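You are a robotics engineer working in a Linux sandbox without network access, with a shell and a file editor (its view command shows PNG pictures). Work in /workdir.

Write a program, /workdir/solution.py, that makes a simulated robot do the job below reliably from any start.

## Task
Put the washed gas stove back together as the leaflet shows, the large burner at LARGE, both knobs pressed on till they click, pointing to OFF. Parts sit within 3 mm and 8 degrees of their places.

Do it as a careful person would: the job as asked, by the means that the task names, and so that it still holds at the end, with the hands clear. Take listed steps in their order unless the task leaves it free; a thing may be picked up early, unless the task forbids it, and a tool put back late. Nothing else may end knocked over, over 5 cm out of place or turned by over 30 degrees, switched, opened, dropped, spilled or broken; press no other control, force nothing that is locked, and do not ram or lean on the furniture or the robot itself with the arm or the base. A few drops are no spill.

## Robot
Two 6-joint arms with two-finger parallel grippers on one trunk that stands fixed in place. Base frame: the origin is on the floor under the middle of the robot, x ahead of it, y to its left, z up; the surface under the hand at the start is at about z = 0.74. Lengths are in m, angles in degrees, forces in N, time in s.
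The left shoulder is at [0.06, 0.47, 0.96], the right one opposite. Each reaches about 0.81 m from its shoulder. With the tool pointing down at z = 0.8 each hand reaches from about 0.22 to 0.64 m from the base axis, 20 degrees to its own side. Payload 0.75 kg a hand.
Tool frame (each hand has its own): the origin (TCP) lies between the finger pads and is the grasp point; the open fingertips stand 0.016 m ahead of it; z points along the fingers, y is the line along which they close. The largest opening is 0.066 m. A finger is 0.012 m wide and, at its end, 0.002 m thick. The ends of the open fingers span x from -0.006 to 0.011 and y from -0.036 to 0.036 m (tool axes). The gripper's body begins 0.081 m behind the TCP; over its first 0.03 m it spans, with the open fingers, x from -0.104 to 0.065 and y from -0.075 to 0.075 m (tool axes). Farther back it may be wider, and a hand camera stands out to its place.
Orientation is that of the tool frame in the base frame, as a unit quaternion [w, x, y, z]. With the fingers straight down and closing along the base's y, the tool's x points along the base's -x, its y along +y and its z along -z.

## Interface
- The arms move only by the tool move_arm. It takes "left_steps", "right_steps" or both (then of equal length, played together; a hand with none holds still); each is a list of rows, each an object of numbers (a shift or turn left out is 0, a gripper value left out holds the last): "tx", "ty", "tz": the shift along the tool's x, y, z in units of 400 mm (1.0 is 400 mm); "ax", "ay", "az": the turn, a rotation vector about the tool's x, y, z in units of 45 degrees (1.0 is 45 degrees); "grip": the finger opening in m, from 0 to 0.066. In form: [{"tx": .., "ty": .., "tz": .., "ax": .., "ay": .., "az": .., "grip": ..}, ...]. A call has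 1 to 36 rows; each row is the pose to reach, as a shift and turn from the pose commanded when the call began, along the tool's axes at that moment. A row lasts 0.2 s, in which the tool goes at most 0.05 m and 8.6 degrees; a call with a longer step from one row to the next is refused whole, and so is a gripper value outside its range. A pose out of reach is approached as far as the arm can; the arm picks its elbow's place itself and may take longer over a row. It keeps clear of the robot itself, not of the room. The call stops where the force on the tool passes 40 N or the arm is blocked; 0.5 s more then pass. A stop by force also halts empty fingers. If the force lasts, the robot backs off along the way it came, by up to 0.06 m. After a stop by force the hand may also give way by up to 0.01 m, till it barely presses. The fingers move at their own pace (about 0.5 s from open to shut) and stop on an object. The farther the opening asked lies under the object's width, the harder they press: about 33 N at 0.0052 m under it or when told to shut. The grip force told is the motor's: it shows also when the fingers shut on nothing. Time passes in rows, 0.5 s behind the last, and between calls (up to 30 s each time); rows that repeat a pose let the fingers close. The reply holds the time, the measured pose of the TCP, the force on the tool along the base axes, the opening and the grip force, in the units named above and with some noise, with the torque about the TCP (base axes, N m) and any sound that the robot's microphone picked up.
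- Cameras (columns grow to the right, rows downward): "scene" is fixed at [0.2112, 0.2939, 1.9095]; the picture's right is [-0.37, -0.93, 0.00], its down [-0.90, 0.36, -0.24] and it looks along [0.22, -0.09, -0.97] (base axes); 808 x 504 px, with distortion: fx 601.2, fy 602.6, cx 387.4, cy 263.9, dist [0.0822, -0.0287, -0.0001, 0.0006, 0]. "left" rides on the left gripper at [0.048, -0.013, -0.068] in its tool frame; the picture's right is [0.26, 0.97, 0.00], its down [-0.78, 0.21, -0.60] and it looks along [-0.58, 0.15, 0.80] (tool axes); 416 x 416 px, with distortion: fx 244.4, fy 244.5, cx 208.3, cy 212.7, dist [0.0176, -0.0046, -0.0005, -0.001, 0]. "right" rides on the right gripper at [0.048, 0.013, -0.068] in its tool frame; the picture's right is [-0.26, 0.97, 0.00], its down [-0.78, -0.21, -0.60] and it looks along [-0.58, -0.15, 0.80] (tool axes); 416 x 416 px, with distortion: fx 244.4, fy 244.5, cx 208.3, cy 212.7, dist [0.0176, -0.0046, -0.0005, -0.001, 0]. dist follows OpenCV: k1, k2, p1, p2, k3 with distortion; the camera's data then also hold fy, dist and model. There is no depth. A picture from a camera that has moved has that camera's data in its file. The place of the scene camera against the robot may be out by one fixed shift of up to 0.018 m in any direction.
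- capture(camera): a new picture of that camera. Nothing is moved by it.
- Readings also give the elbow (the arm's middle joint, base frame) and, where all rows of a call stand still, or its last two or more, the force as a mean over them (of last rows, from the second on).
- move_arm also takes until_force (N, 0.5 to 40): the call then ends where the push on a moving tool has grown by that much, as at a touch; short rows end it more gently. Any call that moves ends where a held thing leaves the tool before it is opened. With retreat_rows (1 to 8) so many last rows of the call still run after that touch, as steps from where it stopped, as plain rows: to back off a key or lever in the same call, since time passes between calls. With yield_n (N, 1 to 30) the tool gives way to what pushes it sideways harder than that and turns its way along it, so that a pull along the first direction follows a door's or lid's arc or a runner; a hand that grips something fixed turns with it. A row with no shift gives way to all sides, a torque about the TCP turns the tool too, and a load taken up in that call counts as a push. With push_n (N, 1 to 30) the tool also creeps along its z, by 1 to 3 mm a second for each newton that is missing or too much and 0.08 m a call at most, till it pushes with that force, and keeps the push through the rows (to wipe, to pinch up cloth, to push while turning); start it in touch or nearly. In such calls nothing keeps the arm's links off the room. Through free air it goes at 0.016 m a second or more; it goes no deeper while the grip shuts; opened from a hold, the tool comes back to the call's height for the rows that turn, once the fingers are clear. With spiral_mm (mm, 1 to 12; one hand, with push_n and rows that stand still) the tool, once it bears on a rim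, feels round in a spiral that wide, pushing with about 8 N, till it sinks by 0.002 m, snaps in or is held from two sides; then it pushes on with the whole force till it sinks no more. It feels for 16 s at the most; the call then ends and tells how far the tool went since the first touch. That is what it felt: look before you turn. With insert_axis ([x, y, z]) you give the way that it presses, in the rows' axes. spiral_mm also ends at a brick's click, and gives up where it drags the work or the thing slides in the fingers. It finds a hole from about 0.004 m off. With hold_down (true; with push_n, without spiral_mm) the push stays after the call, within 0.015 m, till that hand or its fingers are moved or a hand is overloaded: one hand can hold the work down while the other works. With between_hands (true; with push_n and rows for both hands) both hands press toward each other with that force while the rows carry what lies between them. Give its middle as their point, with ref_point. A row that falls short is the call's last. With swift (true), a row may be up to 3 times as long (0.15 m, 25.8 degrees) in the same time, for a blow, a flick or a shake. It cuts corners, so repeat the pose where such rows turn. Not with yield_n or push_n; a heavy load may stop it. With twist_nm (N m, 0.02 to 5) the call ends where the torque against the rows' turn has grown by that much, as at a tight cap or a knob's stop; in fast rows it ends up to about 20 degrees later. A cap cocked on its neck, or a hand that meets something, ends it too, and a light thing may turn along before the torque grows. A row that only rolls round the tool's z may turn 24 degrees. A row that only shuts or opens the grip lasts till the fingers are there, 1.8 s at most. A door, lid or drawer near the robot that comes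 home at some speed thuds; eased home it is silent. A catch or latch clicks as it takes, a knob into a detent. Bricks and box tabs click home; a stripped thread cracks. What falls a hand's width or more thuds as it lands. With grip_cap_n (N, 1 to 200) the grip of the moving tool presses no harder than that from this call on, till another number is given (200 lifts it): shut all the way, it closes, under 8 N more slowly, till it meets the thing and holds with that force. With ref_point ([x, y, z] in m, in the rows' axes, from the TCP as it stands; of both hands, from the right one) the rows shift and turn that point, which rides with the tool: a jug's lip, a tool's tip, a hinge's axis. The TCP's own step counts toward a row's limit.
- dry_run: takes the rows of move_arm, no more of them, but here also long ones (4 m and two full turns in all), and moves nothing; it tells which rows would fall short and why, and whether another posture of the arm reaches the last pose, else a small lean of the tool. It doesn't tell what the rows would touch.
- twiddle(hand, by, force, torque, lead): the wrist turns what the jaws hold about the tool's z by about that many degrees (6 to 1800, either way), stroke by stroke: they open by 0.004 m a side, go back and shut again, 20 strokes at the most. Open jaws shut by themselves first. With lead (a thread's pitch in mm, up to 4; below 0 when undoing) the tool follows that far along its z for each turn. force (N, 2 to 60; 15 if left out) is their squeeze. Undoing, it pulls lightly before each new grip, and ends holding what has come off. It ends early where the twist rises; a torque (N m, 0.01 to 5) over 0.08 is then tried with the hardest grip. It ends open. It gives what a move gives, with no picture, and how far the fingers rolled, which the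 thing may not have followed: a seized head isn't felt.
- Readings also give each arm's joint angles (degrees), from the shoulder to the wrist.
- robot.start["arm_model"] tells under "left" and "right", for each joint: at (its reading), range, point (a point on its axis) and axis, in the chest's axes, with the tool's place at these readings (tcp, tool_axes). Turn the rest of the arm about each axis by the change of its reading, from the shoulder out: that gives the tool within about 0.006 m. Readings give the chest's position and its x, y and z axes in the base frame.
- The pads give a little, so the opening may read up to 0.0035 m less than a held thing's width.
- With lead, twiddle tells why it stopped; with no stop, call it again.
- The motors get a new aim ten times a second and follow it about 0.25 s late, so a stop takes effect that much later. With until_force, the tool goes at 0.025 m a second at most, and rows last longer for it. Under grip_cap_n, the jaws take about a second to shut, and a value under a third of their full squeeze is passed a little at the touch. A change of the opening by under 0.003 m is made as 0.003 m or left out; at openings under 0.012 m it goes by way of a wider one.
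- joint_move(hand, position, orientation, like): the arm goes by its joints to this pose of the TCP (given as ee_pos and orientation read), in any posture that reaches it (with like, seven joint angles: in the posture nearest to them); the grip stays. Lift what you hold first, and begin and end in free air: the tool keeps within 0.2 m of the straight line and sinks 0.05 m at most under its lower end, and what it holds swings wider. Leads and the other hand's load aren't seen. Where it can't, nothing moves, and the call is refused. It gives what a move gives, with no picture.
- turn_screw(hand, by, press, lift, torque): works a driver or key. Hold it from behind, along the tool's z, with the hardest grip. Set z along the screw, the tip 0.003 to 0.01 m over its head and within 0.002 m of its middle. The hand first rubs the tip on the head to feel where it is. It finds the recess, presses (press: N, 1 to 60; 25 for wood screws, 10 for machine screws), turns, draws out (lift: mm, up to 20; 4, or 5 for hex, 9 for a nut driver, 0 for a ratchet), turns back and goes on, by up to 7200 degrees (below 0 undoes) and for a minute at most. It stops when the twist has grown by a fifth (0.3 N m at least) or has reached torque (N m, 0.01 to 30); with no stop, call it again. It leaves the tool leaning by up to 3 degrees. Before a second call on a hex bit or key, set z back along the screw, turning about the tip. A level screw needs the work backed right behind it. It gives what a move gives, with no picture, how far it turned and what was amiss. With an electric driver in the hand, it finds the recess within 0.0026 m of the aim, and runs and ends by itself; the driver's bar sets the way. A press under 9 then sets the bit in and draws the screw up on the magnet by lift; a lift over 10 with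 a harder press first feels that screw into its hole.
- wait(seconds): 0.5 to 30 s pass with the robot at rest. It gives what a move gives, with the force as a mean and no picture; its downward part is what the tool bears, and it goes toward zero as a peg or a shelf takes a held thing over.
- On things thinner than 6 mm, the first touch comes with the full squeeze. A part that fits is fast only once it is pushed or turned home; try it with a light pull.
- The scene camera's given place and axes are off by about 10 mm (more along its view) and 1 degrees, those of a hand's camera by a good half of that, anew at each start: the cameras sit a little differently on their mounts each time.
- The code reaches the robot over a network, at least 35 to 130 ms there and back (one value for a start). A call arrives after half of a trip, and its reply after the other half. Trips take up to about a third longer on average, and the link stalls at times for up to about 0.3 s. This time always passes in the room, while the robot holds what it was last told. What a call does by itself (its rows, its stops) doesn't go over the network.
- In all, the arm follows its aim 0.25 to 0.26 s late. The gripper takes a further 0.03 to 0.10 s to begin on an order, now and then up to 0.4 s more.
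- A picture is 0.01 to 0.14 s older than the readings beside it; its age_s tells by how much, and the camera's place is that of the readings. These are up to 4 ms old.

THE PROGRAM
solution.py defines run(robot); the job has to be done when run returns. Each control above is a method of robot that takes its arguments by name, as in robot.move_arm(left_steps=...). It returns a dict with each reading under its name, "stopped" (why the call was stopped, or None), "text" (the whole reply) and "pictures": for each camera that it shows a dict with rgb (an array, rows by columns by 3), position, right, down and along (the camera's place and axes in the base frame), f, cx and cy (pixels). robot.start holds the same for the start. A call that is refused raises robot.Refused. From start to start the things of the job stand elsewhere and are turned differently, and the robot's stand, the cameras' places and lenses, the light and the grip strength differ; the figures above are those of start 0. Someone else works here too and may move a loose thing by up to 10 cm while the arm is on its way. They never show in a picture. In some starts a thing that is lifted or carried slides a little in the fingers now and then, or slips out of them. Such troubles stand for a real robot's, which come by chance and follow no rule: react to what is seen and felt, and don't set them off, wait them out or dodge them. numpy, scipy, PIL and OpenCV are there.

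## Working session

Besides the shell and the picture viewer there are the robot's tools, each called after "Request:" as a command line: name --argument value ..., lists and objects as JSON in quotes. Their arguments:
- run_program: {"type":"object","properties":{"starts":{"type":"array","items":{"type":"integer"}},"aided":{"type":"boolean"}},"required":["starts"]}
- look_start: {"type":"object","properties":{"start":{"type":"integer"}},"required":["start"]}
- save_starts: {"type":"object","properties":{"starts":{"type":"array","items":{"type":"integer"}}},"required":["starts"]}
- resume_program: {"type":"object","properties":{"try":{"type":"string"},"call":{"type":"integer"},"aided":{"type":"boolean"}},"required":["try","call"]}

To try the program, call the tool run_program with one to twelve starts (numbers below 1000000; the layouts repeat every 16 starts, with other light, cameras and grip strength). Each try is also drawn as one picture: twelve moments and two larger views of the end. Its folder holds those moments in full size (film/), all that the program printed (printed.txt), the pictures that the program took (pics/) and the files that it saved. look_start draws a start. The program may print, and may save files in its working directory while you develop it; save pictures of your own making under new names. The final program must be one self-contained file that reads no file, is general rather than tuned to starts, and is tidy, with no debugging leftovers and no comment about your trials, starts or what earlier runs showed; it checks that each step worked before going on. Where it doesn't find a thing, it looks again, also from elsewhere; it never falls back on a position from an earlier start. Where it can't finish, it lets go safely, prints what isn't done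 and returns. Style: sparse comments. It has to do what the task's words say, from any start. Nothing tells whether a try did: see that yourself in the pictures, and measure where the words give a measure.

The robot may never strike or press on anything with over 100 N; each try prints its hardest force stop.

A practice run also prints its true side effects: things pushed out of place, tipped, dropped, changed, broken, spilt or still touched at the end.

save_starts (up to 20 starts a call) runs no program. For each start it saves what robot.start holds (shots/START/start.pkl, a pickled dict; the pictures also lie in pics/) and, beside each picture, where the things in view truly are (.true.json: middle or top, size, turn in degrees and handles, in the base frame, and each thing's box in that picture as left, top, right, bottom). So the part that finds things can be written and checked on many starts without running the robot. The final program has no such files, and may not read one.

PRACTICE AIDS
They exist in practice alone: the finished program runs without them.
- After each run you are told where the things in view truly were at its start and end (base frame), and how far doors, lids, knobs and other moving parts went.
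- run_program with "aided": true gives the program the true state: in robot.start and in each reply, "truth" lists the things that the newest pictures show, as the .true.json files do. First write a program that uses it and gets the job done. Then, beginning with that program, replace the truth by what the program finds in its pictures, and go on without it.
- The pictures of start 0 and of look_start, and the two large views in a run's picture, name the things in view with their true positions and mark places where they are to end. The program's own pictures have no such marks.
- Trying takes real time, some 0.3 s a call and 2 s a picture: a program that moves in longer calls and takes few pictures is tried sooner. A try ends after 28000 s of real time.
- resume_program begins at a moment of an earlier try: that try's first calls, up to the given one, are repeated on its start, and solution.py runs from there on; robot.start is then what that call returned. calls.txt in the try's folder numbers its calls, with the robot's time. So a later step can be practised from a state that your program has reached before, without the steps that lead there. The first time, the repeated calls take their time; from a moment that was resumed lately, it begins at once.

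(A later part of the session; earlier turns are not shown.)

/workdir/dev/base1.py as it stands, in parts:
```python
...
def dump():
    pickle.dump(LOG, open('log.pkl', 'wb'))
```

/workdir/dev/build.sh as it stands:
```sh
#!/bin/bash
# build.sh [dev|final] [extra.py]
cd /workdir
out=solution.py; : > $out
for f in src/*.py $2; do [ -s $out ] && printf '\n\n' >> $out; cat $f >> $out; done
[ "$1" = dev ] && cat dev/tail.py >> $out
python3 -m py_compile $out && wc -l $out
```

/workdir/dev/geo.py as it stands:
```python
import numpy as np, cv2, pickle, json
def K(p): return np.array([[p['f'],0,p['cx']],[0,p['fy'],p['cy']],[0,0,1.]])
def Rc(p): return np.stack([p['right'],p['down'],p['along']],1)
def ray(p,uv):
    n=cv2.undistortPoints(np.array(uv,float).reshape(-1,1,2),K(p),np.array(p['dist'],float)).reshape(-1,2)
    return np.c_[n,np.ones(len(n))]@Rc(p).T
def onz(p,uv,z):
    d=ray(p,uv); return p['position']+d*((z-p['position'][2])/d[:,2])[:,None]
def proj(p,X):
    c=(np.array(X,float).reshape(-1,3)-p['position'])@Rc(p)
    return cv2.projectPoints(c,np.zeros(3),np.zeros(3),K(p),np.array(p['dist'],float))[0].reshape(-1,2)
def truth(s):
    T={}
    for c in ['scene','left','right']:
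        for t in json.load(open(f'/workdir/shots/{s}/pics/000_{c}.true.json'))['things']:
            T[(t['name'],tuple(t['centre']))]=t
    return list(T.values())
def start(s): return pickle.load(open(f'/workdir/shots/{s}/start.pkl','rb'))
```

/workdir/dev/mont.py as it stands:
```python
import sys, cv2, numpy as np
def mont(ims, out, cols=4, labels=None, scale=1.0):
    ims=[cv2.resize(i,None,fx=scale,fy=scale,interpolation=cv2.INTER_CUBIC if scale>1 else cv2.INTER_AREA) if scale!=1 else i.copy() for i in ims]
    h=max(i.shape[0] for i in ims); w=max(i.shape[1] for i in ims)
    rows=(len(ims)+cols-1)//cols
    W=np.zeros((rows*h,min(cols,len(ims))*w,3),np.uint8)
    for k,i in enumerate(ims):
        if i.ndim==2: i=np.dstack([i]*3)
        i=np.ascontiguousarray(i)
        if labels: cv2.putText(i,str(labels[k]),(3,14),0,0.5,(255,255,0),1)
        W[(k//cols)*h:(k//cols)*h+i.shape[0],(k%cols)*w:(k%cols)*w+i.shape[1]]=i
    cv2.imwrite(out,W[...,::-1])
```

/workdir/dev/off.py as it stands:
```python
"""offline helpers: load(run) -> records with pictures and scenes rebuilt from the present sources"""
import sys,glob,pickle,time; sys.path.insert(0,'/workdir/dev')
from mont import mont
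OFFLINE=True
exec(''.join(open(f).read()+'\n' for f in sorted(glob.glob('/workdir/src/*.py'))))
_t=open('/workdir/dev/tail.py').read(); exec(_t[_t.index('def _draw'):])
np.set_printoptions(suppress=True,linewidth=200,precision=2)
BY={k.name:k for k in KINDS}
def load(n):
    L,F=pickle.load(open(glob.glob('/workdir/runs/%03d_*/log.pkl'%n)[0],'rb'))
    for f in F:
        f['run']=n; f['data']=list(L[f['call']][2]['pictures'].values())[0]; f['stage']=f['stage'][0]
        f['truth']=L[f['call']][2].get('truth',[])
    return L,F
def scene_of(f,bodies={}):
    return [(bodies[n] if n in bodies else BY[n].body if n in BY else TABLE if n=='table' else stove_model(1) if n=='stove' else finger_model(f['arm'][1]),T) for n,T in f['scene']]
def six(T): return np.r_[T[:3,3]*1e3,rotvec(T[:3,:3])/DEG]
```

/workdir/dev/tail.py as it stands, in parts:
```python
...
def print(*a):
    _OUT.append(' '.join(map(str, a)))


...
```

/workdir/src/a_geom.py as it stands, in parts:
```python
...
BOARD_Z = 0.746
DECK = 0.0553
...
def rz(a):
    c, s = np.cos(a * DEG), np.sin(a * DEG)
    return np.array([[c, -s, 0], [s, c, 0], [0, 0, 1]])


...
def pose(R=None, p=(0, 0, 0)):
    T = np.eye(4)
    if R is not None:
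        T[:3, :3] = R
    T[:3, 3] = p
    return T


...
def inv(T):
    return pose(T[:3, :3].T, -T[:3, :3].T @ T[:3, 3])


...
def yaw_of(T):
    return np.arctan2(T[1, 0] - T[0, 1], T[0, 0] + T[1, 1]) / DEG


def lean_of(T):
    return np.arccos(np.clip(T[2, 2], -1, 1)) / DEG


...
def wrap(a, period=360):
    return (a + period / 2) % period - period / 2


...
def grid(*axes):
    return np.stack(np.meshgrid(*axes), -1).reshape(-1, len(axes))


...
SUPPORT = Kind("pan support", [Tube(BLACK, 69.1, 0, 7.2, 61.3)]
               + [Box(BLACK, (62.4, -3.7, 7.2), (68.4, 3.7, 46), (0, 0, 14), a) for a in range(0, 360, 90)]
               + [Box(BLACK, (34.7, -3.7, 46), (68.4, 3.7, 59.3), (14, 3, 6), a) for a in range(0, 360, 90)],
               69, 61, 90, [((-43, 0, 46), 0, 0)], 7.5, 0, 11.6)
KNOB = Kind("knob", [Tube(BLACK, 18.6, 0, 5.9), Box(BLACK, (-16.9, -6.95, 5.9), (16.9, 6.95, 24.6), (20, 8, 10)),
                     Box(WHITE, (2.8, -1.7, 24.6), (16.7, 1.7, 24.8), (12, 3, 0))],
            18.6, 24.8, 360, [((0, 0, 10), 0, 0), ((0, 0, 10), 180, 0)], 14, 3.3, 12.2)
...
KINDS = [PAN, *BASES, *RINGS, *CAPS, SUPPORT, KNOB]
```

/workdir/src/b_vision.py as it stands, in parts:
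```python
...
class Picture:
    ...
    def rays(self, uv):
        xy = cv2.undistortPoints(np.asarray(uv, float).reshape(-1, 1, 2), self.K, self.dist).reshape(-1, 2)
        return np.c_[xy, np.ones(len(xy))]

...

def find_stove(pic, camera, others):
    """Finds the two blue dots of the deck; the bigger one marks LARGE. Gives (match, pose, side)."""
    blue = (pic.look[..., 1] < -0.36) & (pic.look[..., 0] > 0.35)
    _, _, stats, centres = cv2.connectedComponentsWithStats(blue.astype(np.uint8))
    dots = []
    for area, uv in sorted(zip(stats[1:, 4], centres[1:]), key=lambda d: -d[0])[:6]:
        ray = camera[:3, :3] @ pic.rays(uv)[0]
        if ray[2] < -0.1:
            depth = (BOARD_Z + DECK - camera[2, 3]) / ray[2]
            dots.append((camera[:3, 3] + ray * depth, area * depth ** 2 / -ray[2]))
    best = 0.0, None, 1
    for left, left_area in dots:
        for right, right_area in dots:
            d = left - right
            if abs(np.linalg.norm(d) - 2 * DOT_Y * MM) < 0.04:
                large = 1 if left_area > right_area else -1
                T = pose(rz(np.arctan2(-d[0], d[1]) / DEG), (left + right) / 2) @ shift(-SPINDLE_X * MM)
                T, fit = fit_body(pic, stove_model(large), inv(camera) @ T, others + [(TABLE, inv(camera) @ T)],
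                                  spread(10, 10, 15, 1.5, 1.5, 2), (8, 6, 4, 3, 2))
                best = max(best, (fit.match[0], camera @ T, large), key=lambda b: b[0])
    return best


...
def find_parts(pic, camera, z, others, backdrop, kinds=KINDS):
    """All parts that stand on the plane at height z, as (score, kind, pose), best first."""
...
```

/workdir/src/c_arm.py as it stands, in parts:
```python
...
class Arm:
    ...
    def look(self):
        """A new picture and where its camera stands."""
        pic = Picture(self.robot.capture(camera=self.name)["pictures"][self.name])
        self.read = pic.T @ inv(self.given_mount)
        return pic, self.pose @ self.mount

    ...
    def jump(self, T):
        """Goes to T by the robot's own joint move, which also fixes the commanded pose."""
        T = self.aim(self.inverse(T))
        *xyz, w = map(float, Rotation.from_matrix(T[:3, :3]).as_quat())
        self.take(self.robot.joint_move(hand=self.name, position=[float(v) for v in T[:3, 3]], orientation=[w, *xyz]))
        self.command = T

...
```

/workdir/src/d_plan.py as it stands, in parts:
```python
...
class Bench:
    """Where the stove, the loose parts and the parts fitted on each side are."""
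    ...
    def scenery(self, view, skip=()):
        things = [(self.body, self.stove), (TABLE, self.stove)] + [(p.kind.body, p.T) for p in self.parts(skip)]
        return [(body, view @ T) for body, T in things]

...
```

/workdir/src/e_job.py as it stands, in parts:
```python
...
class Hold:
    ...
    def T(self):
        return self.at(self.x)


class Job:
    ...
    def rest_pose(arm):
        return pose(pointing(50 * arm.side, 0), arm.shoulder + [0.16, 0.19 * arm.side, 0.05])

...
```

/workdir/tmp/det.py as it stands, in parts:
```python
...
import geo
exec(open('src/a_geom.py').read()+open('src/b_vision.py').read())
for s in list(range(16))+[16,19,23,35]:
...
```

```bash
cd /workdir; python3 - <<'EOF'
import re
s=open('src/b_vision.py').read()
old=s[s.index("def find_stove"):s.index("    best = 0.0, None, 1")]
new='''def blue_spots(pic, count=10):
    """Small spots that are bluer than all round them, as (pixel, amount of blue), strongest first."""
    warm = cv2.GaussianBlur(pic.look[..., 1], (0, 0), 0.8)
    around = [cv2.warpAffine(cv2.GaussianBlur(warm, (0, 0), 1.2), np.c_[np.eye(2), 7 * rz(a)[:2, 0]], warm.shape[::-1],
                             borderMode=cv2.BORDER_REPLICATE) for a in range(0, 360, 45)]
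    score = (np.sort(around, 0)[1] - warm) * (pic.look[..., 0] > 0.3)
    spots = []
    while len(spots) < count and score.max() > 0.15:
        v, u = np.unravel_index(score.argmax(), score.shape)
        patch = cv2.getRectSubPix(warm, (13, 13), (float(u), float(v)))
        blue = np.maximum(np.median([a[v, u] for a in around]) - patch - 0.05, 0)
        spots.append((np.array([u, v]) + blue.ravel() @ grid(np.arange(-6, 7), np.arange(-6, 7)) / blue.sum(), blue.sum()))
        cv2.circle(score, (int(u), int(v)), 8, 0, -1)
    return spots


def find_stove(pic, camera, others):
    """Finds the two blue dots of the deck; the bigger one marks LARGE. Gives (match, pose, side)."""
    dots = []
    for uv, area in blue_spots(pic):
        ray = camera[:3, :3] @ pic.rays(uv)[0]
        depth = (BOARD_Z + DECK - camera[2, 3]) / ray[2]
        dots.append((camera[:3, 3] + ray * depth, area * depth ** 2 / -ray[2]))
'''
s=s.replace(old,new)
open('src/b_vision.py','w').write(s)
EOF
cat > tmp/fs.py <<'EOF'
import sys,pickle,glob; sys.path.insert(0,'dev')
from off import *
import geo
items=[(f'shot{s}',geo.start(s)['pictures']['scene'],s) for s in list(range(17))+[19,23,35]]
for r in sorted(glob.glob('runs/01[1-9]*/log.pkl')):
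    L,F=pickle.load(open(r,'rb'))
    for n,kw,rep in L:
        if n=='capture' and kw['camera']=='scene': items.append((r,rep['pictures']['scene'],int(r.split('start')[1].split('/')[0]))); break
for name,d,s in items:
    pic=Picture(d); t=time.time()
    sp=blue_spots(pic); m,T,large=find_stove(pic,pic.T,[])
    st=[t_ for t_ in geo.truth(s) if 'gas stove' in t_['name']]
    print(name,'%.2f'%m,large,None if T is None else (T[:3,3].round(3),round(yaw_of(T),1)),st and (st[0]['centre'],st[0]['yaw']+90),[round(float(a),1) for _,a in sp][:5],'%.1fs'%(time.time()-t))
EOF
python3 tmp/fs.py
```

```text
shot0 0.49 1 (array([0.59, 0.16, 0.83]), np.float64(0.1)) ([0.597, 0.169, 0.782], -1.0) [46.1, 39.2, 18.8, 12.5, 13.5] 0.6s
shot1 0.42 1 (array([0.6 , 0.18, 0.8 ]), np.float64(-1.4)) ([0.582, 0.193, 0.782], 0.0) [29.4, 16.5, 9.1, 19.4, 16.6] 0.2s
shot2 0.69 1 (array([0.6 , 0.15, 0.82]), np.float64(0.2)) ([0.59, 0.153, 0.782], 0.0) [18.9, 34.0, 45.0, 21.8, 22.8] 0.5s
shot3 0.65 1 (array([0.66, 0.17, 0.81]), np.float64(2.2)) ([0.668, 0.147, 0.782], 1.0) [38.7, 22.0, 23.5, 11.6, 11.8] 0.5s
shot4 0.34 1 (array([0.59, 0.03, 0.81]), np.float64(-0.8)) ([0.601, 0.018, 0.782], 1.0) [37.8, 18.0, 28.3, 44.3, 10.5] 0.5s
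shot5 0.10 -1 (array([0.38, 0.54, 0.8 ]), np.float64(173.7)) ([0.559, 0.126, 0.782], -1.0) [28.2, 19.4, 22.4, 7.4, 10.0] 0.5s
shot6 0.00 1 None ([0.595, 0.147, 0.782], -1.0) [26.7, 12.1, 50.5, 14.0, 7.9] 0.1s
shot7 0.81 1 (array([0.55, 0.21, 0.78]), np.float64(0.0)) ([0.56, 0.158, 0.782], -1.0) [41.7, 36.7, 17.0, 10.3, 13.0] 1.0s
shot8 0.00 1 None ([0.565, 0.134, 0.782], 0.0) [35.1, 21.8, 21.4, 8.5, 5.2] 0.3s
shot9 0.69 1 (array([0.58, 0.01, 0.81]), np.float64(0.5)) ([0.567, 0.026, 0.782], 0.0) [30.9, 43.7, 17.0, 40.9, 13.6] 0.4s
shot10 0.68 1 (array([0.65, 0.2 , 0.81]), np.float64(0.2)) ([0.653, 0.177, 0.782], 0.0) [41.6, 25.8, 15.0, 7.5, 25.7] 0.5s
shot11 0.56 1 (array([0.55, 0.21, 0.81]), np.float64(0.3)) ([0.547, 0.205, 0.782], 0.0) [38.0, 19.5, 45.0, 13.7, 9.0] 0.8s
shot12 0.07 -1 (array([0.29, 0.11, 0.79]), np.float64(-171.7)) ([0.595, 0.23, 0.782], 0.0) [32.3, 25.7, 22.4, 14.9, 11.8] 0.3s
shot13 0.66 1 (array([0.59, 0.21, 0.81]), np.float64(1.7)) ([0.62, 0.19, 0.782], 2.0) [21.5, 10.7, 10.1, 19.7, 10.8] 0.3s
shot14 0.46 1 (array([0.58, 0.09, 0.82]), np.float64(0.1)) ([0.599, 0.092, 0.782], 0.0) [25.1, 30.0, 13.5, 12.3, 13.8] 0.9s
shot15 0.58 1 (array([0.58, 0.24, 0.79]), np.float64(-0.2)) ([0.588, 0.23, 0.782], -1.0) [37.0, 23.7, 14.5, 27.5, 27.9] 0.5s
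shot16 0.51 1 (array([0.57, 0.17, 0.78]), np.float64(-1.9)) ([0.597, 0.169, 0.782], -1.0) [25.8, 29.6, 15.4, 47.8, 8.4] 0.8s
shot19 0.68 1 (array([0.65, 0.15, 0.8 ]), np.float64(0.8)) ([0.668, 0.147, 0.782], 1.0) [26.0, 14.7, 8.5, 18.5, 26.2] 0.4s
shot23 0.07 -1 (array([0.32, 0.08, 0.79]), np.float64(-154.2)) ([0.56, 0.158, 0.782], -1.0) [43.9, 33.9, 12.5, 11.6, 20.3] 0.4s
shot35 0.66 1 (array([0.65, 0.13, 0.82]), np.float64(0.4)) ([0.668, 0.147, 0.782], 1.0) [17.2, 44.8, 40.0, 29.2, 20.3] 0.6s
runs/011_start8/log.pkl 0.70 1 (array([0.56, 0.13, 0.81]), np.float64(-0.5)) ([0.565, 0.134, 0.782], 0.0) [35.9, 18.7, 22.6, 10.9, 23.0] 0.3s
runs/012_start8/log.pkl 0.70 1 (array([0.56, 0.13, 0.81]), np.float64(-0.5)) ([0.565, 0.134, 0.782], 0.0) [36.0, 18.7, 22.6, 10.9, 23.0] 0.2s
runs/013_start8/log.pkl 0.70 1 (array([0.56, 0.13, 0.81]), np.float64(-0.5)) ([0.565, 0.134, 0.782], 0.0) [36.0, 18.7, 22.6, 10.9, 23.0] 0.2s
runs/014_start8/log.pkl 0.70 1 (array([0.56, 0.13, 0.81]), np.float64(-0.5)) ([0.565, 0.134, 0.782], 0.0) [36.0, 18.7, 22.6, 10.9, 23.0] 0.2s
runs/015_start8/log.pkl 0.70 1 (array([0.56, 0.13, 0.81]), np.float64(-0.5)) ([0.565, 0.134, 0.782], 0.0) [35.9, 18.7, 22.6, 10.9, 23.0] 0.2s
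runs/016_start5/log.pkl 0.57 1 (array([0.53, 0.12, 0.82]), np.float64(-2.0)) ([0.559, 0.126, 0.782], -1.0) [29.2, 18.3, 20.3, 10.6, 24.6] 0.9s
runs/016_start8/log.pkl 0.69 1 (array([0.56, 0.13, 0.81]), np.float64(-0.5)) ([0.565, 0.134, 0.782], 0.0) [36.1, 18.9, 22.7, 10.9, 23.0] 0.3s
```

```bash
cd /workdir; cat > tmp/exp4.py <<'EOF'
def run(robot):
    import pickle
    job = Job(robot)
    for arm in job.arms:
        arm.jump(job.rest_pose(arm))
    pickle.dump(robot.capture(camera="scene"), open("parked.pkl", "wb"))
EOF
dev/build.sh final tmp/exp4.py
```

```text
1255 solution.py
```

Request:
run_program --starts '[96,97,98,99,100,101,102,103,104,105,106,107]' --aided true

```text
start 96: the program ran to its end; ended at 6 s after 3 calls; force stops 0; side effects: none; picture: runs/017_start96/film.png
truly, at the start (base frame, m): table-top gas stove middle [0.597, 0.169, 0.782], turned -91.0 degrees; drip pan middle [0.454, 0.502, 0.752], turned -171.0 degrees; large burner base middle [0.338, -0.151, 0.761], turned 139.0 degrees; large flame ring middle [0.418, 0.113, 0.752], turned -135.0 degrees; large burner cap middle [0.361, 0.377, 0.754], turned -91.0 degrees; pan support middle [0.678, 0.507, 0.776], turned 49.0 degrees; drip pan middle [0.452, -0.129, 0.752], turned -91.0 degrees; small burner base middle [0.387, 0.282, 0.761], turned -146.0 degrees; small flame ring middle [0.305, 0.069, 0.752], turned -24.0 degrees; small burner cap middle [0.32, 0.169, 0.754], turned -177.0 degrees; pan support middle [0.646, -0.194, 0.776], turned -59.0 degrees; stove knob middle [0.315, 0.313, 0.758], turned -15.0 degrees; stove knob middle [0.372, -0.004, 0.758], turned -165.0 degrees; blue work board middle [0.622, 0.168, 0.743], turned -91.0 degrees
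truly, at the end (base frame, m): table-top gas stove middle [0.597, 0.169, 0.782], turned -91.0 degrees; drip pan middle [0.454, 0.502, 0.752], turned -171.0 degrees; large burner base middle [0.338, -0.151, 0.761], turned 139.0 degrees; large flame ring middle [0.418, 0.113, 0.752], turned -135.0 degrees; large burner cap middle [0.361, 0.377, 0.754], turned -91.0 degrees; pan support middle [0.678, 0.507, 0.776], turned 49.0 degrees; drip pan middle [0.452, -0.129, 0.752], turned -91.0 degrees; small burner base middle [0.387, 0.282, 0.761], turned -146.0 degrees; small flame ring middle [0.305, 0.069, 0.752], turned -24.0 degrees; small burner cap middle [0.32, 0.169, 0.754], turned -177.0 degrees; pan support middle [0.646, -0.194, 0.776], turned -59.0 degrees; stove knob middle [0.315, 0.313, 0.758], turned -15.0 degrees; stove knob middle [0.372, -0.004, 0.758], turned -165.0 degrees; tomato carton middle [0.39, 0.711, 0.759], turned -4.0 degrees; red tape gun middle [0.494, 0.823, 0.769], turned 0.0 degrees

start 97: the program ran to its end; ended at 5 s after 3 calls; force stops 0; side effects: none; picture: runs/017_start97/film.png
truly, at the start (base frame, m): table-top gas stove middle [0.582, 0.193, 0.782], turned -90.0 degrees; drip pan middle [0.451, 0.52, 0.752], turned -7.0 degrees; large burner base middle [0.404, 0.028, 0.761], turned -90.0 degrees; large flame ring middle [0.304, 0.239, 0.752], turned -59.0 degrees; large burner cap middle [0.343, 0.398, 0.754], turned -90.0 degrees; pan support middle [0.66, 0.535, 0.776], turned 113.0 degrees; drip pan middle [0.384, -0.136, 0.752], turned 31.0 degrees; small burner base middle [0.408, 0.151, 0.761], turned 48.0 degrees; small flame ring middle [0.395, 0.289, 0.752], turned 154.0 degrees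; small burner cap middle [0.302, 0.085, 0.754], turned -179.0 degrees; pan support middle [0.649, -0.14, 0.776], turned -19.0 degrees; stove knob middle [0.309, 0.325, 0.758], turned 164.0 degrees; stove knob middle [0.311, 0.156, 0.758], turned 42.0 degrees; blue work board middle [0.607, 0.193, 0.743], turned -90.0 degrees
truly, at the end (base frame, m): table-top gas stove middle [0.582, 0.193, 0.782], turned -90.0 degrees; drip pan middle [0.451, 0.52, 0.752], turned -7.0 degrees; large burner base middle [0.404, 0.028, 0.761], turned -90.0 degrees; large flame ring middle [0.304, 0.239, 0.752], turned -59.0 degrees; large burner cap middle [0.343, 0.398, 0.754], turned -90.0 degrees; pan support middle [0.66, 0.535, 0.776], turned 113.0 degrees; drip pan middle [0.384, -0.136, 0.752], turned 31.0 degrees; small burner base middle [0.408, 0.151, 0.761], turned 48.0 degrees; small flame ring middle [0.395, 0.289, 0.752], turned 154.0 degrees; small burner cap middle [0.302, 0.085, 0.754], turned -179.0 degrees; pan support middle [0.649, -0.14, 0.776], turned -19.0 degrees; stove knob middle [0.309, 0.325, 0.758], turned 164.0 degrees; stove knob middle [0.311, 0.156, 0.758], turned 42.0 degrees; tomato carton middle [0.34, 0.761, 0.759], turned -4.0 degrees; red tape gun middle [0.444, 0.873, 0.769], turned 0.0 degrees

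start 98: the program ran to its end; ended at 5 s after 3 calls; force stops 0; side effects: none; picture: runs/017_start98/film.png
truly, at the start (base frame, m): table-top gas stove middle [0.59, 0.153, 0.782], turned -90.0 degrees; drip pan middle [0.45, 0.453, 0.752], turned -90.0 degrees; large burner base middle [0.413, -0.012, 0.761], turned -90.0 degrees; large flame ring middle [0.386, 0.226, 0.752], turned -136.0 degrees; large burner cap middle [0.316, 0.456, 0.754], turned 81.0 degrees; pan support middle [0.665, 0.536, 0.776], turned -174.0 degrees; drip pan middle [0.407, -0.217, 0.752], turned -136.0 degrees; small burner base middle [0.487, 0.554, 0.761], turned -1.0 degrees; small flame ring middle [0.408, 0.133, 0.752], turned 122.0 degrees; small burner cap middle [0.335, -0.087, 0.754], turned -95.0 degrees; pan support middle [0.644, -0.246, 0.776], turned -105.0 degrees; stove knob middle [0.302, 0.191, 0.758], turned 104.0 degrees; stove knob middle [0.315, 0.051, 0.758], turned -4.0 degrees; blue work board middle [0.615, 0.153, 0.743], turned -90.0 degrees
truly, at the end (base frame, m): table-top gas stove middle [0.59, 0.153, 0.782], turned -90.0 degrees; drip pan middle [0.45, 0.453, 0.752], turned -90.0 degrees; large burner base middle [0.413, -0.012, 0.761], turned -90.0 degrees; large flame ring middle [0.386, 0.226, 0.752], turned -136.0 degrees; large burner cap middle [0.316, 0.456, 0.754], turned 81.0 degrees; pan support middle [0.665, 0.536, 0.776], turned -174.0 degrees; drip pan middle [0.407, -0.217, 0.752], turned -136.0 degrees; small burner base middle [0.487, 0.554, 0.761], turned -1.0 degrees; small flame ring middle [0.408, 0.133, 0.752], turned 122.0 degrees; small burner cap middle [0.335, -0.087, 0.754], turned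 -95.0 degrees; pan support middle [0.644, -0.246, 0.776], turned -105.0 degrees; stove knob middle [0.302, 0.191, 0.758], turned 104.0 degrees; stove knob middle [0.315, 0.051, 0.758], turned -4.0 degrees; tomato carton middle [0.39, 0.711, 0.759], turned -4.0 degrees; red tape gun middle [0.494, 0.823, 0.769], turned 0.0 degrees

start 99: the program ran to its end; ended at 6 s after 3 calls; force stops 0; side effects: none; picture: runs/017_start99/film.png
truly, at the start (base frame, m): table-top gas stove middle [0.668, 0.147, 0.782], turned -89.0 degrees; drip pan middle [0.524, 0.445, 0.752], turned -89.0 degrees; large burner base middle [0.409, -0.158, 0.761], turned 97.0 degrees; large flame ring middle [0.396, 0.22, 0.752], turned -166.0 degrees; large burner cap middle [0.409, 0.387, 0.754], turned -134.0 degrees; pan support middle [0.697, 0.535, 0.776], turned -105.0 degrees; drip pan middle [0.53, -0.243, 0.752], turned -173.0 degrees; small burner base middle [0.388, 0.047, 0.761], turned -149.0 degrees; small flame ring middle [0.4, 0.134, 0.752], turned 18.0 degrees; small burner cap middle [0.462, -0.048, 0.754], turned -99.0 degrees; pan support middle [0.734, -0.224, 0.776], turned -39.0 degrees; stove knob middle [0.389, 0.301, 0.758], turned -96.0 degrees; stove knob middle [0.478, 0.082, 0.758], turned -102.0 degrees; blue work board middle [0.693, 0.147, 0.743], turned -89.0 degrees
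truly, at the end (base frame, m): table-top gas stove middle [0.668, 0.147, 0.782], turned -89.0 degrees; drip pan middle [0.524, 0.445, 0.752], turned -89.0 degrees; large burner base middle [0.409, -0.158, 0.761], turned 97.0 degrees; large flame ring middle [0.396, 0.22, 0.752], turned -166.0 degrees; large burner cap middle [0.409, 0.387, 0.754], turned -134.0 degrees; pan support middle [0.697, 0.535, 0.776], turned -105.0 degrees; drip pan middle [0.53, -0.243, 0.752], turned -173.0 degrees; small burner base middle [0.388, 0.047, 0.761], turned -149.0 degrees; small flame ring middle [0.4, 0.134, 0.752], turned 18.0 degrees; small burner cap middle [0.462, -0.048, 0.754], turned -99.0 degrees; pan support middle [0.734, -0.224, 0.776], turned -39.0 degrees; stove knob middle [0.389, 0.301, 0.758], turned -96.0 degrees; stove knob middle [0.478, 0.082, 0.758], turned -102.0 degrees; tomato carton middle [0.44, 0.711, 0.759], turned -4.0 degrees

start 100: the program ran to its end; ended at 6 s after 3 calls; force stops 0; side effects: none; picture: runs/017_start100/film.png
truly, at the start (base frame, m): table-top gas stove middle [0.601, 0.018, 0.782], turned -89.0 degrees; drip pan middle [0.395, 0.371, 0.752], turned 29.0 degrees; large burner base middle [0.322, -0.026, 0.761], turned 112.0 degrees; large flame ring middle [0.327, 0.06, 0.752], turned -16.0 degrees; large burner cap middle [0.32, 0.212, 0.754], turned 12.0 degrees; pan support middle [0.655, 0.371, 0.776], turned 48.0 degrees; drip pan middle [0.382, -0.321, 0.752], turned -114.0 degrees; small burner base middle [0.425, 0.017, 0.761], turned -89.0 degrees; small flame ring middle [0.436, -0.084, 0.752], turned -59.0 degrees; small burner cap middle [0.621, -0.25, 0.754], turned 95.0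 degrees; pan support middle [0.687, -0.371, 0.776], turned -98.0 degrees; stove knob middle [0.421, 0.154, 0.758], turned 32.0 degrees; stove knob middle [0.357, -0.1, 0.758], turned -69.0 degrees; blue work board middle [0.626, 0.018, 0.743], turned -89.0 degrees
truly, at the end (base frame, m): table-top gas stove middle [0.601, 0.018, 0.782], turned -89.0 degrees; drip pan middle [0.395, 0.371, 0.752], turned 29.0 degrees; large burner base middle [0.322, -0.026, 0.761], turned 112.0 degrees; large flame ring middle [0.327, 0.06, 0.752], turned -16.0 degrees; large burner cap middle [0.32, 0.212, 0.754], turned 12.0 degrees; pan support middle [0.655, 0.371, 0.776], turned 48.0 degrees; drip pan middle [0.382, -0.321, 0.752], turned -114.0 degrees; small burner base middle [0.425, 0.017, 0.761], turned -89.0 degrees; small flame ring middle [0.436, -0.084, 0.752], turned -59.0 degrees; small burner cap middle [0.621, -0.25, 0.754], turned 95.0 degrees; pan support middle [0.687, -0.371, 0.776], turned -98.0 degrees; stove knob middle [0.421, 0.154, 0.758], turned 32.0 degrees; stove knob middle [0.357, -0.1, 0.758], turned -69.0 degrees; tomato carton middle [0.39, 0.561, 0.759], turned -4.0 degrees; brown carton right bottom flap middle [0.375, 0.852, 0.745], turned to -0.0 degrees (shut 90.0, open 0.0); brown carton back bottom flap middle [0.371, 0.888, 0.752], turned to 0.0 degrees (shut 90.0, open 0.0)
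truly, parts that move: brown carton right bottom flap turns from 90 (shut) to 0 (open) degrees: -0 at the start, -0 to -0 on the way, -0 at the end; brown carton back bottom flap turns from 90 (shut) to 0 (open) degrees: 0 at the start, 0 to 0 on the way, 0 at the end

start 101: the program ran to its end; ended at 6 s after 3 calls; force stops 0; side effects: none; picture: runs/017_start101/film.png
truly, at the start (base frame, m): table-top gas stove middle [0.559, 0.126, 0.782], turned -91.0 degrees; drip pan middle [0.424, 0.429, 0.752], turned -91.0 degrees; large burner base middle [0.503, -0.185, 0.761], turned -119.0 degrees; large flame ring middle [0.388, 0.225, 0.752], turned -110.0 degrees; large burner cap middle [0.323, 0.336, 0.754], turned -91.0 degrees; pan support middle [0.618, 0.517, 0.776], turned -34.0 degrees; drip pan middle [0.336, -0.223, 0.752], turned 161.0 degrees; small burner base middle [0.304, 0.415, 0.761], turned 8.0 degrees; small flame ring middle [0.306, 0.111, 0.752], turned 115.0 degrees; small burner cap middle [0.379, 0.07, 0.754], turned -160.0 degrees; pan support middle [0.646, -0.235, 0.776], turned 59.0 degrees; stove knob middle [0.298, 0.224, 0.758], turned -5.0 degrees; stove knob middle [0.308, -0.013, 0.758], turned 63.0 degrees; blue work board middle [0.583, 0.126, 0.743], turned -91.0 degrees
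truly, at the end (base frame, m): table-top gas stove middle [0.559, 0.126, 0.782], turned -91.0 degrees; drip pan middle [0.424, 0.429, 0.752], turned -91.0 degrees; large burner base middle [0.503, -0.185, 0.761], turned -119.0 degrees; large flame ring middle [0.388, 0.225, 0.752], turned -110.0 degrees; large burner cap middle [0.323, 0.336, 0.754], turned -91.0 degrees; pan support middle [0.618, 0.517, 0.776], turned -34.0 degrees; drip pan middle [0.336, -0.223, 0.752], turned 161.0 degrees; small burner base middle [0.304, 0.415, 0.761], turned 8.0 degrees; small flame ring middle [0.306, 0.111, 0.752], turned 115.0 degrees; small burner cap middle [0.379, 0.07, 0.754], turned -160.0 degrees; pan support middle [0.646, -0.235, 0.776], turned 59.0 degrees; stove knob middle [0.298, 0.224, 0.758], turned -5.0 degrees; stove knob middle [0.308, -0.013, 0.758], turned 63.0 degrees

start 102: the program ran to its end; ended at 6 s after 3 calls; force stops 0; side effects: none; picture: runs/017_start102/film.png
truly, at the start (base frame, m): table-top gas stove middle [0.595, 0.147, 0.782], turned -91.0 degrees; drip pan middle [0.439, 0.536, 0.752], turned 129.0 degrees; large burner base middle [0.358, -0.055, 0.761], turned 177.0 degrees; large flame ring middle [0.418, 0.206, 0.752], turned -91.0 degrees; large burner cap middle [0.344, 0.344, 0.754], turned 76.0 degrees; pan support middle [0.683, 0.512, 0.776], turned 38.0 degrees; drip pan middle [0.379, -0.217, 0.752], turned 43.0 degrees; small burner base middle [0.421, 0.316, 0.761], turned -91.0 degrees; small flame ring middle [0.323, 0.018, 0.752], turned -105.0 degrees; small burner cap middle [0.348, 0.12, 0.754], turned 179.0 degrees; pan support middle [0.647, -0.156, 0.776], turned 169.0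 degrees; stove knob middle [0.341, 0.242, 0.758], turned 130.0 degrees; stove knob middle [0.426, 0.023, 0.758], turned 88.0 degrees; blue work board middle [0.619, 0.147, 0.743], turned -91.0 degrees
truly, at the end (base frame, m): table-top gas stove middle [0.595, 0.147, 0.782], turned -91.0 degrees; drip pan middle [0.439, 0.536, 0.752], turned 129.0 degrees; large burner base middle [0.358, -0.055, 0.761], turned 177.0 degrees; large flame ring middle [0.418, 0.206, 0.752], turned -91.0 degrees; large burner cap middle [0.344, 0.344, 0.754], turned 76.0 degrees; pan support middle [0.683, 0.512, 0.776], turned 38.0 degrees; drip pan middle [0.379, -0.217, 0.752], turned 43.0 degrees; small burner base middle [0.421, 0.316, 0.761], turned -91.0 degrees; small flame ring middle [0.323, 0.018, 0.752], turned -105.0 degrees; small burner cap middle [0.348, 0.12, 0.754], turned 179.0 degrees; pan support middle [0.647, -0.156, 0.776], turned 169.0 degrees; stove knob middle [0.341, 0.242, 0.758], turned 130.0 degrees; stove knob middle [0.426, 0.023, 0.758], turned 88.0 degrees; tomato carton middle [0.39, 0.711, 0.759], turned -4.0 degrees; red tape gun middle [0.494, 0.823, 0.769], turned 0.0 degrees

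start 103: the program ran to its end; ended at 5 s after 3 calls; force stops 0; side effects: none; picture: runs/017_start103/film.png
truly, at the start (base frame, m): table-top gas stove middle [0.56, 0.158, 0.782], turned -91.0 degrees; drip pan middle [0.417, 0.522, 0.752], turned 179.0 degrees; large burner base middle [0.284, 0.003, 0.761], turned -4.0 degrees; large flame ring middle [0.32, 0.29, 0.752], turned -96.0 degrees; large burner cap middle [0.296, 0.404, 0.754], turned -124.0 degrees; pan support middle [0.668, 0.503, 0.776], turned 122.0 degrees; drip pan middle [0.343, -0.192, 0.752], turned 79.0 degrees; small burner base middle [0.38, 0.391, 0.761], turned 178.0 degrees; small flame ring middle [0.368, 0.111, 0.752], turned 28.0 degrees; small burner cap middle [0.27, -0.064, 0.754], turned -96.0 degrees; pan support middle [0.557, -0.211, 0.776], turned -41.0 degrees; stove knob middle [0.3, 0.211, 0.758], turned 132.0 degrees; stove knob middle [0.271, 0.116, 0.758], turned -153.0 degrees; blue work board middle [0.585, 0.158, 0.743], turned -91.0 degrees
truly, at the end (base frame, m): table-top gas stove middle [0.56, 0.158, 0.782], turned -91.0 degrees; drip pan middle [0.417, 0.522, 0.752], turned 179.0 degrees; large burner base middle [0.284, 0.003, 0.761], turned -4.0 degrees; large flame ring middle [0.32, 0.29, 0.752], turned -96.0 degrees; large burner cap middle [0.296, 0.404, 0.754], turned -124.0 degrees; pan support middle [0.668, 0.503, 0.776], turned 122.0 degrees; drip pan middle [0.343, -0.192, 0.752], turned 79.0 degrees; small burner base middle [0.38, 0.391, 0.761], turned 178.0 degrees; small flame ring middle [0.368, 0.111, 0.752], turned 28.0 degrees; small burner cap middle [0.27, -0.064, 0.754], turned -96.0 degrees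; pan support middle [0.557, -0.211, 0.776], turned -41.0 degrees; stove knob middle [0.3, 0.211, 0.758], turned 132.0 degrees; stove knob middle [0.271, 0.116, 0.758], turned -153.0 degrees; tomato carton middle [0.34, 0.711, 0.759], turned -4.0 degrees; red tape gun middle [0.444, 0.823, 0.769], turned 0.0 degrees

start 104: the program ran to its end; ended at 6 s after 3 calls; force stops 0; side effects: none; picture: runs/017_start104/film.png
truly, at the start (base frame, m): table-top gas stove middle [0.565, 0.134, 0.782], turned -90.0 degrees; drip pan middle [0.389, 0.474, 0.752], turned -126.0 degrees; large burner base middle [0.39, 0.227, 0.761], turned 99.0 degrees; large flame ring middle [0.309, 0.211, 0.752], turned -91.0 degrees; large burner cap middle [0.326, 0.339, 0.754], turned -90.0 degrees; pan support middle [0.597, 0.493, 0.776], turned 139.0 degrees; drip pan middle [0.388, -0.213, 0.752], turned 126.0 degrees; small burner base middle [0.394, -0.001, 0.761], turned -30.0 degrees; small flame ring middle [0.386, 0.1, 0.752], turned 93.0 degrees; small burner cap middle [0.287, 0.118, 0.754], turned 134.0 degrees; pan support middle [0.619, -0.233, 0.776], turned 117.0 degrees; stove knob middle [0.297, 0.272, 0.758], turned -88.0 degrees; stove knob middle [0.312, -0.027, 0.758], turned -126.0 degrees; blue work board middle [0.59, 0.134, 0.743], turned -90.0 degrees
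truly, at the end (base frame, m): table-top gas stove middle [0.565, 0.134, 0.782], turned -90.0 degrees; drip pan middle [0.389, 0.474, 0.752], turned -126.0 degrees; large burner base middle [0.39, 0.227, 0.761], turned 99.0 degrees; large flame ring middle [0.309, 0.211, 0.752], turned -91.0 degrees; large burner cap middle [0.326, 0.339, 0.754], turned -90.0 degrees; pan support middle [0.597, 0.493, 0.776], turned 139.0 degrees; drip pan middle [0.388, -0.213, 0.752], turned 126.0 degrees; small burner base middle [0.394, -0.001, 0.761], turned -30.0 degrees; small flame ring middle [0.386, 0.1, 0.752], turned 93.0 degrees; small burner cap middle [0.287, 0.118, 0.754], turned 134.0 degrees; pan support middle [0.619, -0.233, 0.776], turned 117.0 degrees; stove knob middle [0.297, 0.272, 0.758], turned -88.0 degrees; stove knob middle [0.312, -0.027, 0.758], turned -126.0 degrees; tomato carton middle [0.34, 0.711, 0.759], turned -4.0 degrees; red tape gun middle [0.444, 0.823, 0.769], turned 0.0 degrees
truly, parts that move: brown carton right bottom flap turns from 90 (shut) to 0 (open) degrees: -0 at the start, -0 to -0 on the way, -0 at the end

start 105: the program ran to its end; ended at 5 s after 3 calls; force stops 0; side effects: none; picture: runs/017_start105/film.png
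truly, at the start (base frame, m): table-top gas stove middle [0.567, 0.026, 0.782], turned -90.0 degrees; drip pan middle [0.365, 0.372, 0.752], turned -86.0 degrees; large burner base middle [0.394, -0.048, 0.761], turned -37.0 degrees; large flame ring middle [0.298, -0.012, 0.752], turned 1.0 degrees; large burner cap middle [0.289, 0.251, 0.754], turned 69.0 degrees; pan support middle [0.62, 0.394, 0.776], turned -81.0 degrees; drip pan middle [0.409, -0.3, 0.752], turned -13.0 degrees; small burner base middle [0.389, 0.19, 0.761], turned -90.0 degrees; small flame ring middle [0.284, 0.061, 0.752], turned -7.0 degrees; small burner cap middle [0.289, -0.257, 0.754], turned -24.0 degrees; pan support middle [0.647, -0.3, 0.776], turned 119.0 degrees; stove knob middle [0.345, 0.052, 0.758], turned 11.0 degrees; stove knob middle [0.322, -0.123, 0.758], turned 170.0 degrees; blue work board middle [0.592, 0.026, 0.743], turned -90.0 degrees
truly, at the end (base frame, m): table-top gas stove middle [0.567, 0.026, 0.782], turned -90.0 degrees; drip pan middle [0.365, 0.372, 0.752], turned -86.0 degrees; large burner base middle [0.394, -0.048, 0.761], turned -37.0 degrees; large flame ring middle [0.298, -0.012, 0.752], turned 1.0 degrees; large burner cap middle [0.289, 0.251, 0.754], turned 69.0 degrees; pan support middle [0.62, 0.394, 0.776], turned -81.0 degrees; drip pan middle [0.409, -0.3, 0.752], turned -13.0 degrees; small burner base middle [0.389, 0.19, 0.761], turned -90.0 degrees; small flame ring middle [0.284, 0.061, 0.752], turned -7.0 degrees; small burner cap middle [0.289, -0.257, 0.754], turned -24.0 degrees; pan support middle [0.647, -0.3, 0.776], turned 119.0 degrees; stove knob middle [0.345, 0.052, 0.758], turned 11.0 degrees; stove knob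 middle [0.322, -0.123, 0.758], turned 170.0 degrees; tomato carton middle [0.34, 0.611, 0.759], turned -4.0 degrees; red tape gun middle [0.444, 0.723, 0.769], turned 0.0 degrees; brown carton right bottom flap middle [0.325, 0.902, 0.745], turned to -0.0 degrees (shut 90.0, open 0.0)
truly, parts that move: brown carton right bottom flap turns from 90 (shut) to 0 (open) degrees: -0 at the start, -0 to -0 on the way, -0 at the end

start 106: the program ran to its end; ended at 5 s after 3 calls; force stops 0; side effects: none; picture: runs/017_start106/film.png
truly, at the start (base frame, m): table-top gas stove middle [0.653, 0.177, 0.782], turned -90.0 degrees; drip pan middle [0.437, 0.514, 0.752], turned 99.0 degrees; large burner base middle [0.476, 0.012, 0.761], turned -90.0 degrees; large flame ring middle [0.476, 0.232, 0.752], turned -90.0 degrees; large burner cap middle [0.379, 0.37, 0.754], turned -162.0 degrees; pan support middle [0.736, 0.557, 0.776], turned 136.0 degrees; drip pan middle [0.483, -0.141, 0.752], turned -76.0 degrees; small burner base middle [0.577, 0.5, 0.761], turned -12.0 degrees; small flame ring middle [0.394, 0.136, 0.752], turned 106.0 degrees; small burner cap middle [0.383, -0.014, 0.754], turned -122.0 degrees; pan support middle [0.72, -0.162, 0.776], turned 34.0 degrees; stove knob middle [0.375, 0.297, 0.758], turned 93.0 degrees; stove knob middle [0.376, 0.073, 0.758], turned 149.0 degrees; blue work board middle [0.678, 0.177, 0.743], turned -90.0 degrees
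truly, at the end (base frame, m): table-top gas stove middle [0.653, 0.177, 0.782], turned -90.0 degrees; drip pan middle [0.437, 0.514, 0.752], turned 99.0 degrees; large burner base middle [0.476, 0.012, 0.761], turned -90.0 degrees; large flame ring middle [0.476, 0.232, 0.752], turned -90.0 degrees; large burner cap middle [0.379, 0.37, 0.754], turned -162.0 degrees; pan support middle [0.736, 0.557, 0.776], turned 136.0 degrees; drip pan middle [0.483, -0.141, 0.752], turned -76.0 degrees; small burner base middle [0.577, 0.5, 0.761], turned -12.0 degrees; small flame ring middle [0.394, 0.136, 0.752], turned 106.0 degrees; small burner cap middle [0.383, -0.014, 0.754], turned -122.0 degrees; pan support middle [0.72, -0.162, 0.776], turned 34.0 degrees; stove knob middle [0.375, 0.297, 0.758], turned 93.0 degrees; stove knob middle [0.376, 0.073, 0.758], turned 149.0 degrees; tomato carton middle [0.44, 0.761, 0.759], turned -4.0 degrees

start 107: the program ran to its end; ended at 6 s after 3 calls; force stops 0; side effects: none; picture: runs/017_start107/film.png
truly, at the start (base frame, m): table-top gas stove middle [0.547, 0.205, 0.782], turned -90.0 degrees; drip pan middle [0.405, 0.505, 0.752], turned -90.0 degrees; large burner base middle [0.37, 0.039, 0.761], turned -90.0 degrees; large flame ring middle [0.375, 0.222, 0.752], turned -86.0 degrees; large burner cap middle [0.377, 0.339, 0.754], turned -94.0 degrees; pan support middle [0.608, 0.599, 0.776], turned 89.0 degrees; drip pan middle [0.375, -0.149, 0.752], turned -100.0 degrees; small burner base middle [0.292, 0.492, 0.761], turned 4.0 degrees; small flame ring middle [0.284, 0.218, 0.752], turned -108.0 degrees; small burner cap middle [0.38, -0.035, 0.754], turned 116.0 degrees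; pan support middle [0.656, -0.157, 0.776], turned -55.0 degrees; stove knob middle [0.277, 0.409, 0.758], turned -85.0 degrees; stove knob middle [0.304, 0.125, 0.758], turned -147.0 degrees; blue work board middle [0.572, 0.206, 0.743], turned -90.0 degrees
truly, at the end (base frame, m): table-top gas stove middle [0.547, 0.205, 0.782], turned -90.0 degrees; drip pan middle [0.405, 0.505, 0.752], turned -90.0 degrees; large burner base middle [0.37, 0.039, 0.761], turned -90.0 degrees; large flame ring middle [0.375, 0.222, 0.752], turned -86.0 degrees; large burner cap middle [0.377, 0.339, 0.754], turned -94.0 degrees; pan support middle [0.608, 0.599, 0.776], turned 89.0 degrees; drip pan middle [0.375, -0.149, 0.752], turned -100.0 degrees; small burner base middle [0.292, 0.492, 0.761], turned 4.0 degrees; small flame ring middle [0.284, 0.218, 0.752], turned -108.0 degrees; small burner cap middle [0.38, -0.035, 0.754], turned 116.0 degrees; pan support middle [0.656, -0.157, 0.776], turned -55.0 degrees; stove knob middle [0.277, 0.409, 0.758], turned -85.0 degrees; stove knob middle [0.304, 0.125, 0.758], turned -147.0 degrees
```

```bash
cd /workdir; cat > tmp/fs.py <<'EOF'
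import sys,pickle,glob; sys.path.insert(0,'dev')
from off import *
import geo
for r in sorted(glob.glob('runs/*/parked.pkl')):
    rep=pickle.load(open(r,'rb')); pic=Picture(rep['pictures']['scene']); t=time.time(); TR=rep['truth']
    sp=blue_spots(pic); m,T,large=find_stove(pic,pic.T,[])
    st=[t_ for t_ in TR if 'gas stove' in t_['name']][0]
    R=rz(st['yaw']+90); TS=pose(R,np.array(st['centre'])*[1,1,0]+[0,0,BOARD_Z+DECK]+R@[-0.007,0,0])
    eye=TS@inv(T)@pic.T
    b=Bench(TS,large); sc=b.scenery(inv(eye))
    found=find_parts(pic,eye,BOARD_Z,sc[:1]+sc[2:],sc[1:2])
    out=[]
    for kind in KINDS:
        want=[t_ for t_ in TR if kind.name in t_['name']]; got=[(s,T_) for s,k,T_ in found if k is kind]
        for s,T_ in got[:len(want)]:
            w=min(want,key=lambda w:np.linalg.norm(w['centre'][:2]-T_[:2,3])); d=np.linalg.norm(w['centre'][:2]-T_[:2,3])*1e3
            dy=wrap(yaw_of(T_)-w['yaw']-{KNOB:90,SUPPORT:45}.get(kind,0),kind.period) if kind.period else 0
            out.append('%.1f/%.0f%s'%(s,d,'' if abs(dy)<8 else '(%.0f)'%dy))
        if len(got)<len(want): out.append('MISSING '+kind.name)
        for s,T_ in got[len(want):]: out.append('EXTRA %s %.1f'%(kind.name,s))
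    print(r[5:17],'%.2f'%m,large,'bright %.2f'%pic.look[...,0].mean(),[round(float(a)) for _,a in sp][:3],'tilt %.1f'%lean_of(T),' '.join(out),'%.1fs'%(time.time()-t))
EOF
python3 tmp/fs.py
```

```text
017_start100 0.76 1 bright 0.97 [42, 25, 24] tilt 0.6 1.7/3 1.7/4 1.7/3 1.7/1 1.8/2 1.7/1 EXTRA small flame ring 0.8 1.7/3 1.9/2 1.8/3 1.7/5 1.9/1 1.8/2 EXTRA knob 1.1 5.0s
017_start101 0.93 1 bright 0.87 [45, 13, 9] tilt 0.8 MISSING drip pan 1.5/4 MISSING small burner base MISSING large flame ring MISSING small flame ring MISSING large burner cap MISSING small burner cap 1.6/3 1.5/2 1.3/505(-154) MISSING knob 4.7s
017_start102 0.94 1 bright 1.03 [17, 21, 13] tilt 1.3 1.7/6 MISSING drip pan 1.7/1 1.6/4 1.6/4 1.8/3 EXTRA small flame ring 0.7 EXTRA small flame ring 0.6 1.7/4 1.8/2 1.7/2 1.7/5 1.7/4 1.7/1 EXTRA knob 1.4 EXTRA knob 1.2 4.7s
017_start103 0.57 1 bright 0.73 [43, 18, 37] tilt 1.6 1.5/4 MISSING drip pan 1.8/1 1.9/2 1.8/1 1.6/1 1.7/4 1.6/1 1.7/4 1.4/6 1.9/1 1.8/1 EXTRA knob 1.1 4.8s
017_start104 0.83 1 bright 0.82 [41, 24, 23] tilt 0.1 1.7/2 1.7/1 1.9/0 1.8/1 1.8/1 1.5/0 EXTRA small flame ring 0.8 1.8/0 1.8/1 1.8/3 1.8/1 1.8/1 1.8/0(-13) EXTRA knob 0.9 4.9s
017_start105 0.68 1 bright 0.91 [17, 11, 10] tilt 0.8 1.5/1 1.4/3 1.7/3 1.6/2 1.6/5 1.5/3 EXTRA small flame ring 0.8 EXTRA small flame ring 0.8 1.6/2 MISSING small burner cap 1.7/2 1.7/2 1.7/3 1.6/2(17) EXTRA knob 1.1 5.2s
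017_start106 0.70 1 bright 0.77 [36, 22, 22] tilt 0.4 1.6/2 1.6/1 1.8/1 1.7/1 1.6/0 1.2/0 EXTRA small flame ring 0.7 1.7/1 1.7/0 1.7/3 1.7/1 1.7/0 1.6/0(-18) 4.6s
017_start107 0.78 1 bright 0.91 [41, 17, 7] tilt 1.1 1.4/7 MISSING drip pan 1.6/2 MISSING small burner base MISSING large flame ring MISSING small flame ring MISSING large burner cap 1.6/4 1.5/9 1.2/7 1.8/2 MISSING knob 4.7s
017_start96/ 0.79 1 bright 1.09 [44, 29, 18] tilt 3.8 1.6/3 1.6/5 1.9/2 1.7/2 1.7/2 1.6/3 EXTRA small flame ring 0.7 1.7/4 1.8/3 1.5/10 1.3/8 1.9/4 1.8/3 EXTRA knob 1.1 5.2s
017_start97/ 0.77 1 bright 0.86 [41, 24, 14] tilt 0.2 1.7/1 1.7/2 1.9/1 1.8/1 1.6/1 1.6/0 1.8/1 1.8/1 1.7/0 1.7/3 1.8/1 1.7/2(-10) 4.8s
017_start98/ 0.74 1 bright 0.83 [38, 22, 23] tilt 0.6 1.7/2 1.6/2 1.9/1 1.6/2 1.8/1 1.6/1 EXTRA small flame ring 0.8 1.6/1 1.8/1 1.8/2 1.6/3 1.8/2 1.8/1 4.6s
017_start99/ 0.70 1 bright 1.00 [39, 20, 24] tilt 0.5 1.7/1 1.6/3 1.9/1 1.7/2 1.6/1 EXTRA large flame ring 0.7 1.3/1 1.7/2 1.8/0 1.7/3 1.7/2 1.8/1 1.8/1 4.8s
```

```bash
cd /workdir; python3 - <<'EOF'
import sys,pickle,glob; sys.path.insert(0,'dev')
from off import *
ims=[pickle.load(open(f'runs/017_start{s}/parked.pkl','rb'))['pictures']['scene']['rgb'] for s in (101,102,105,107)]
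mont(ims,'tmp/a.png',2,[101,102,105,107],1.0)
EOF
```

```text
(no output)
```

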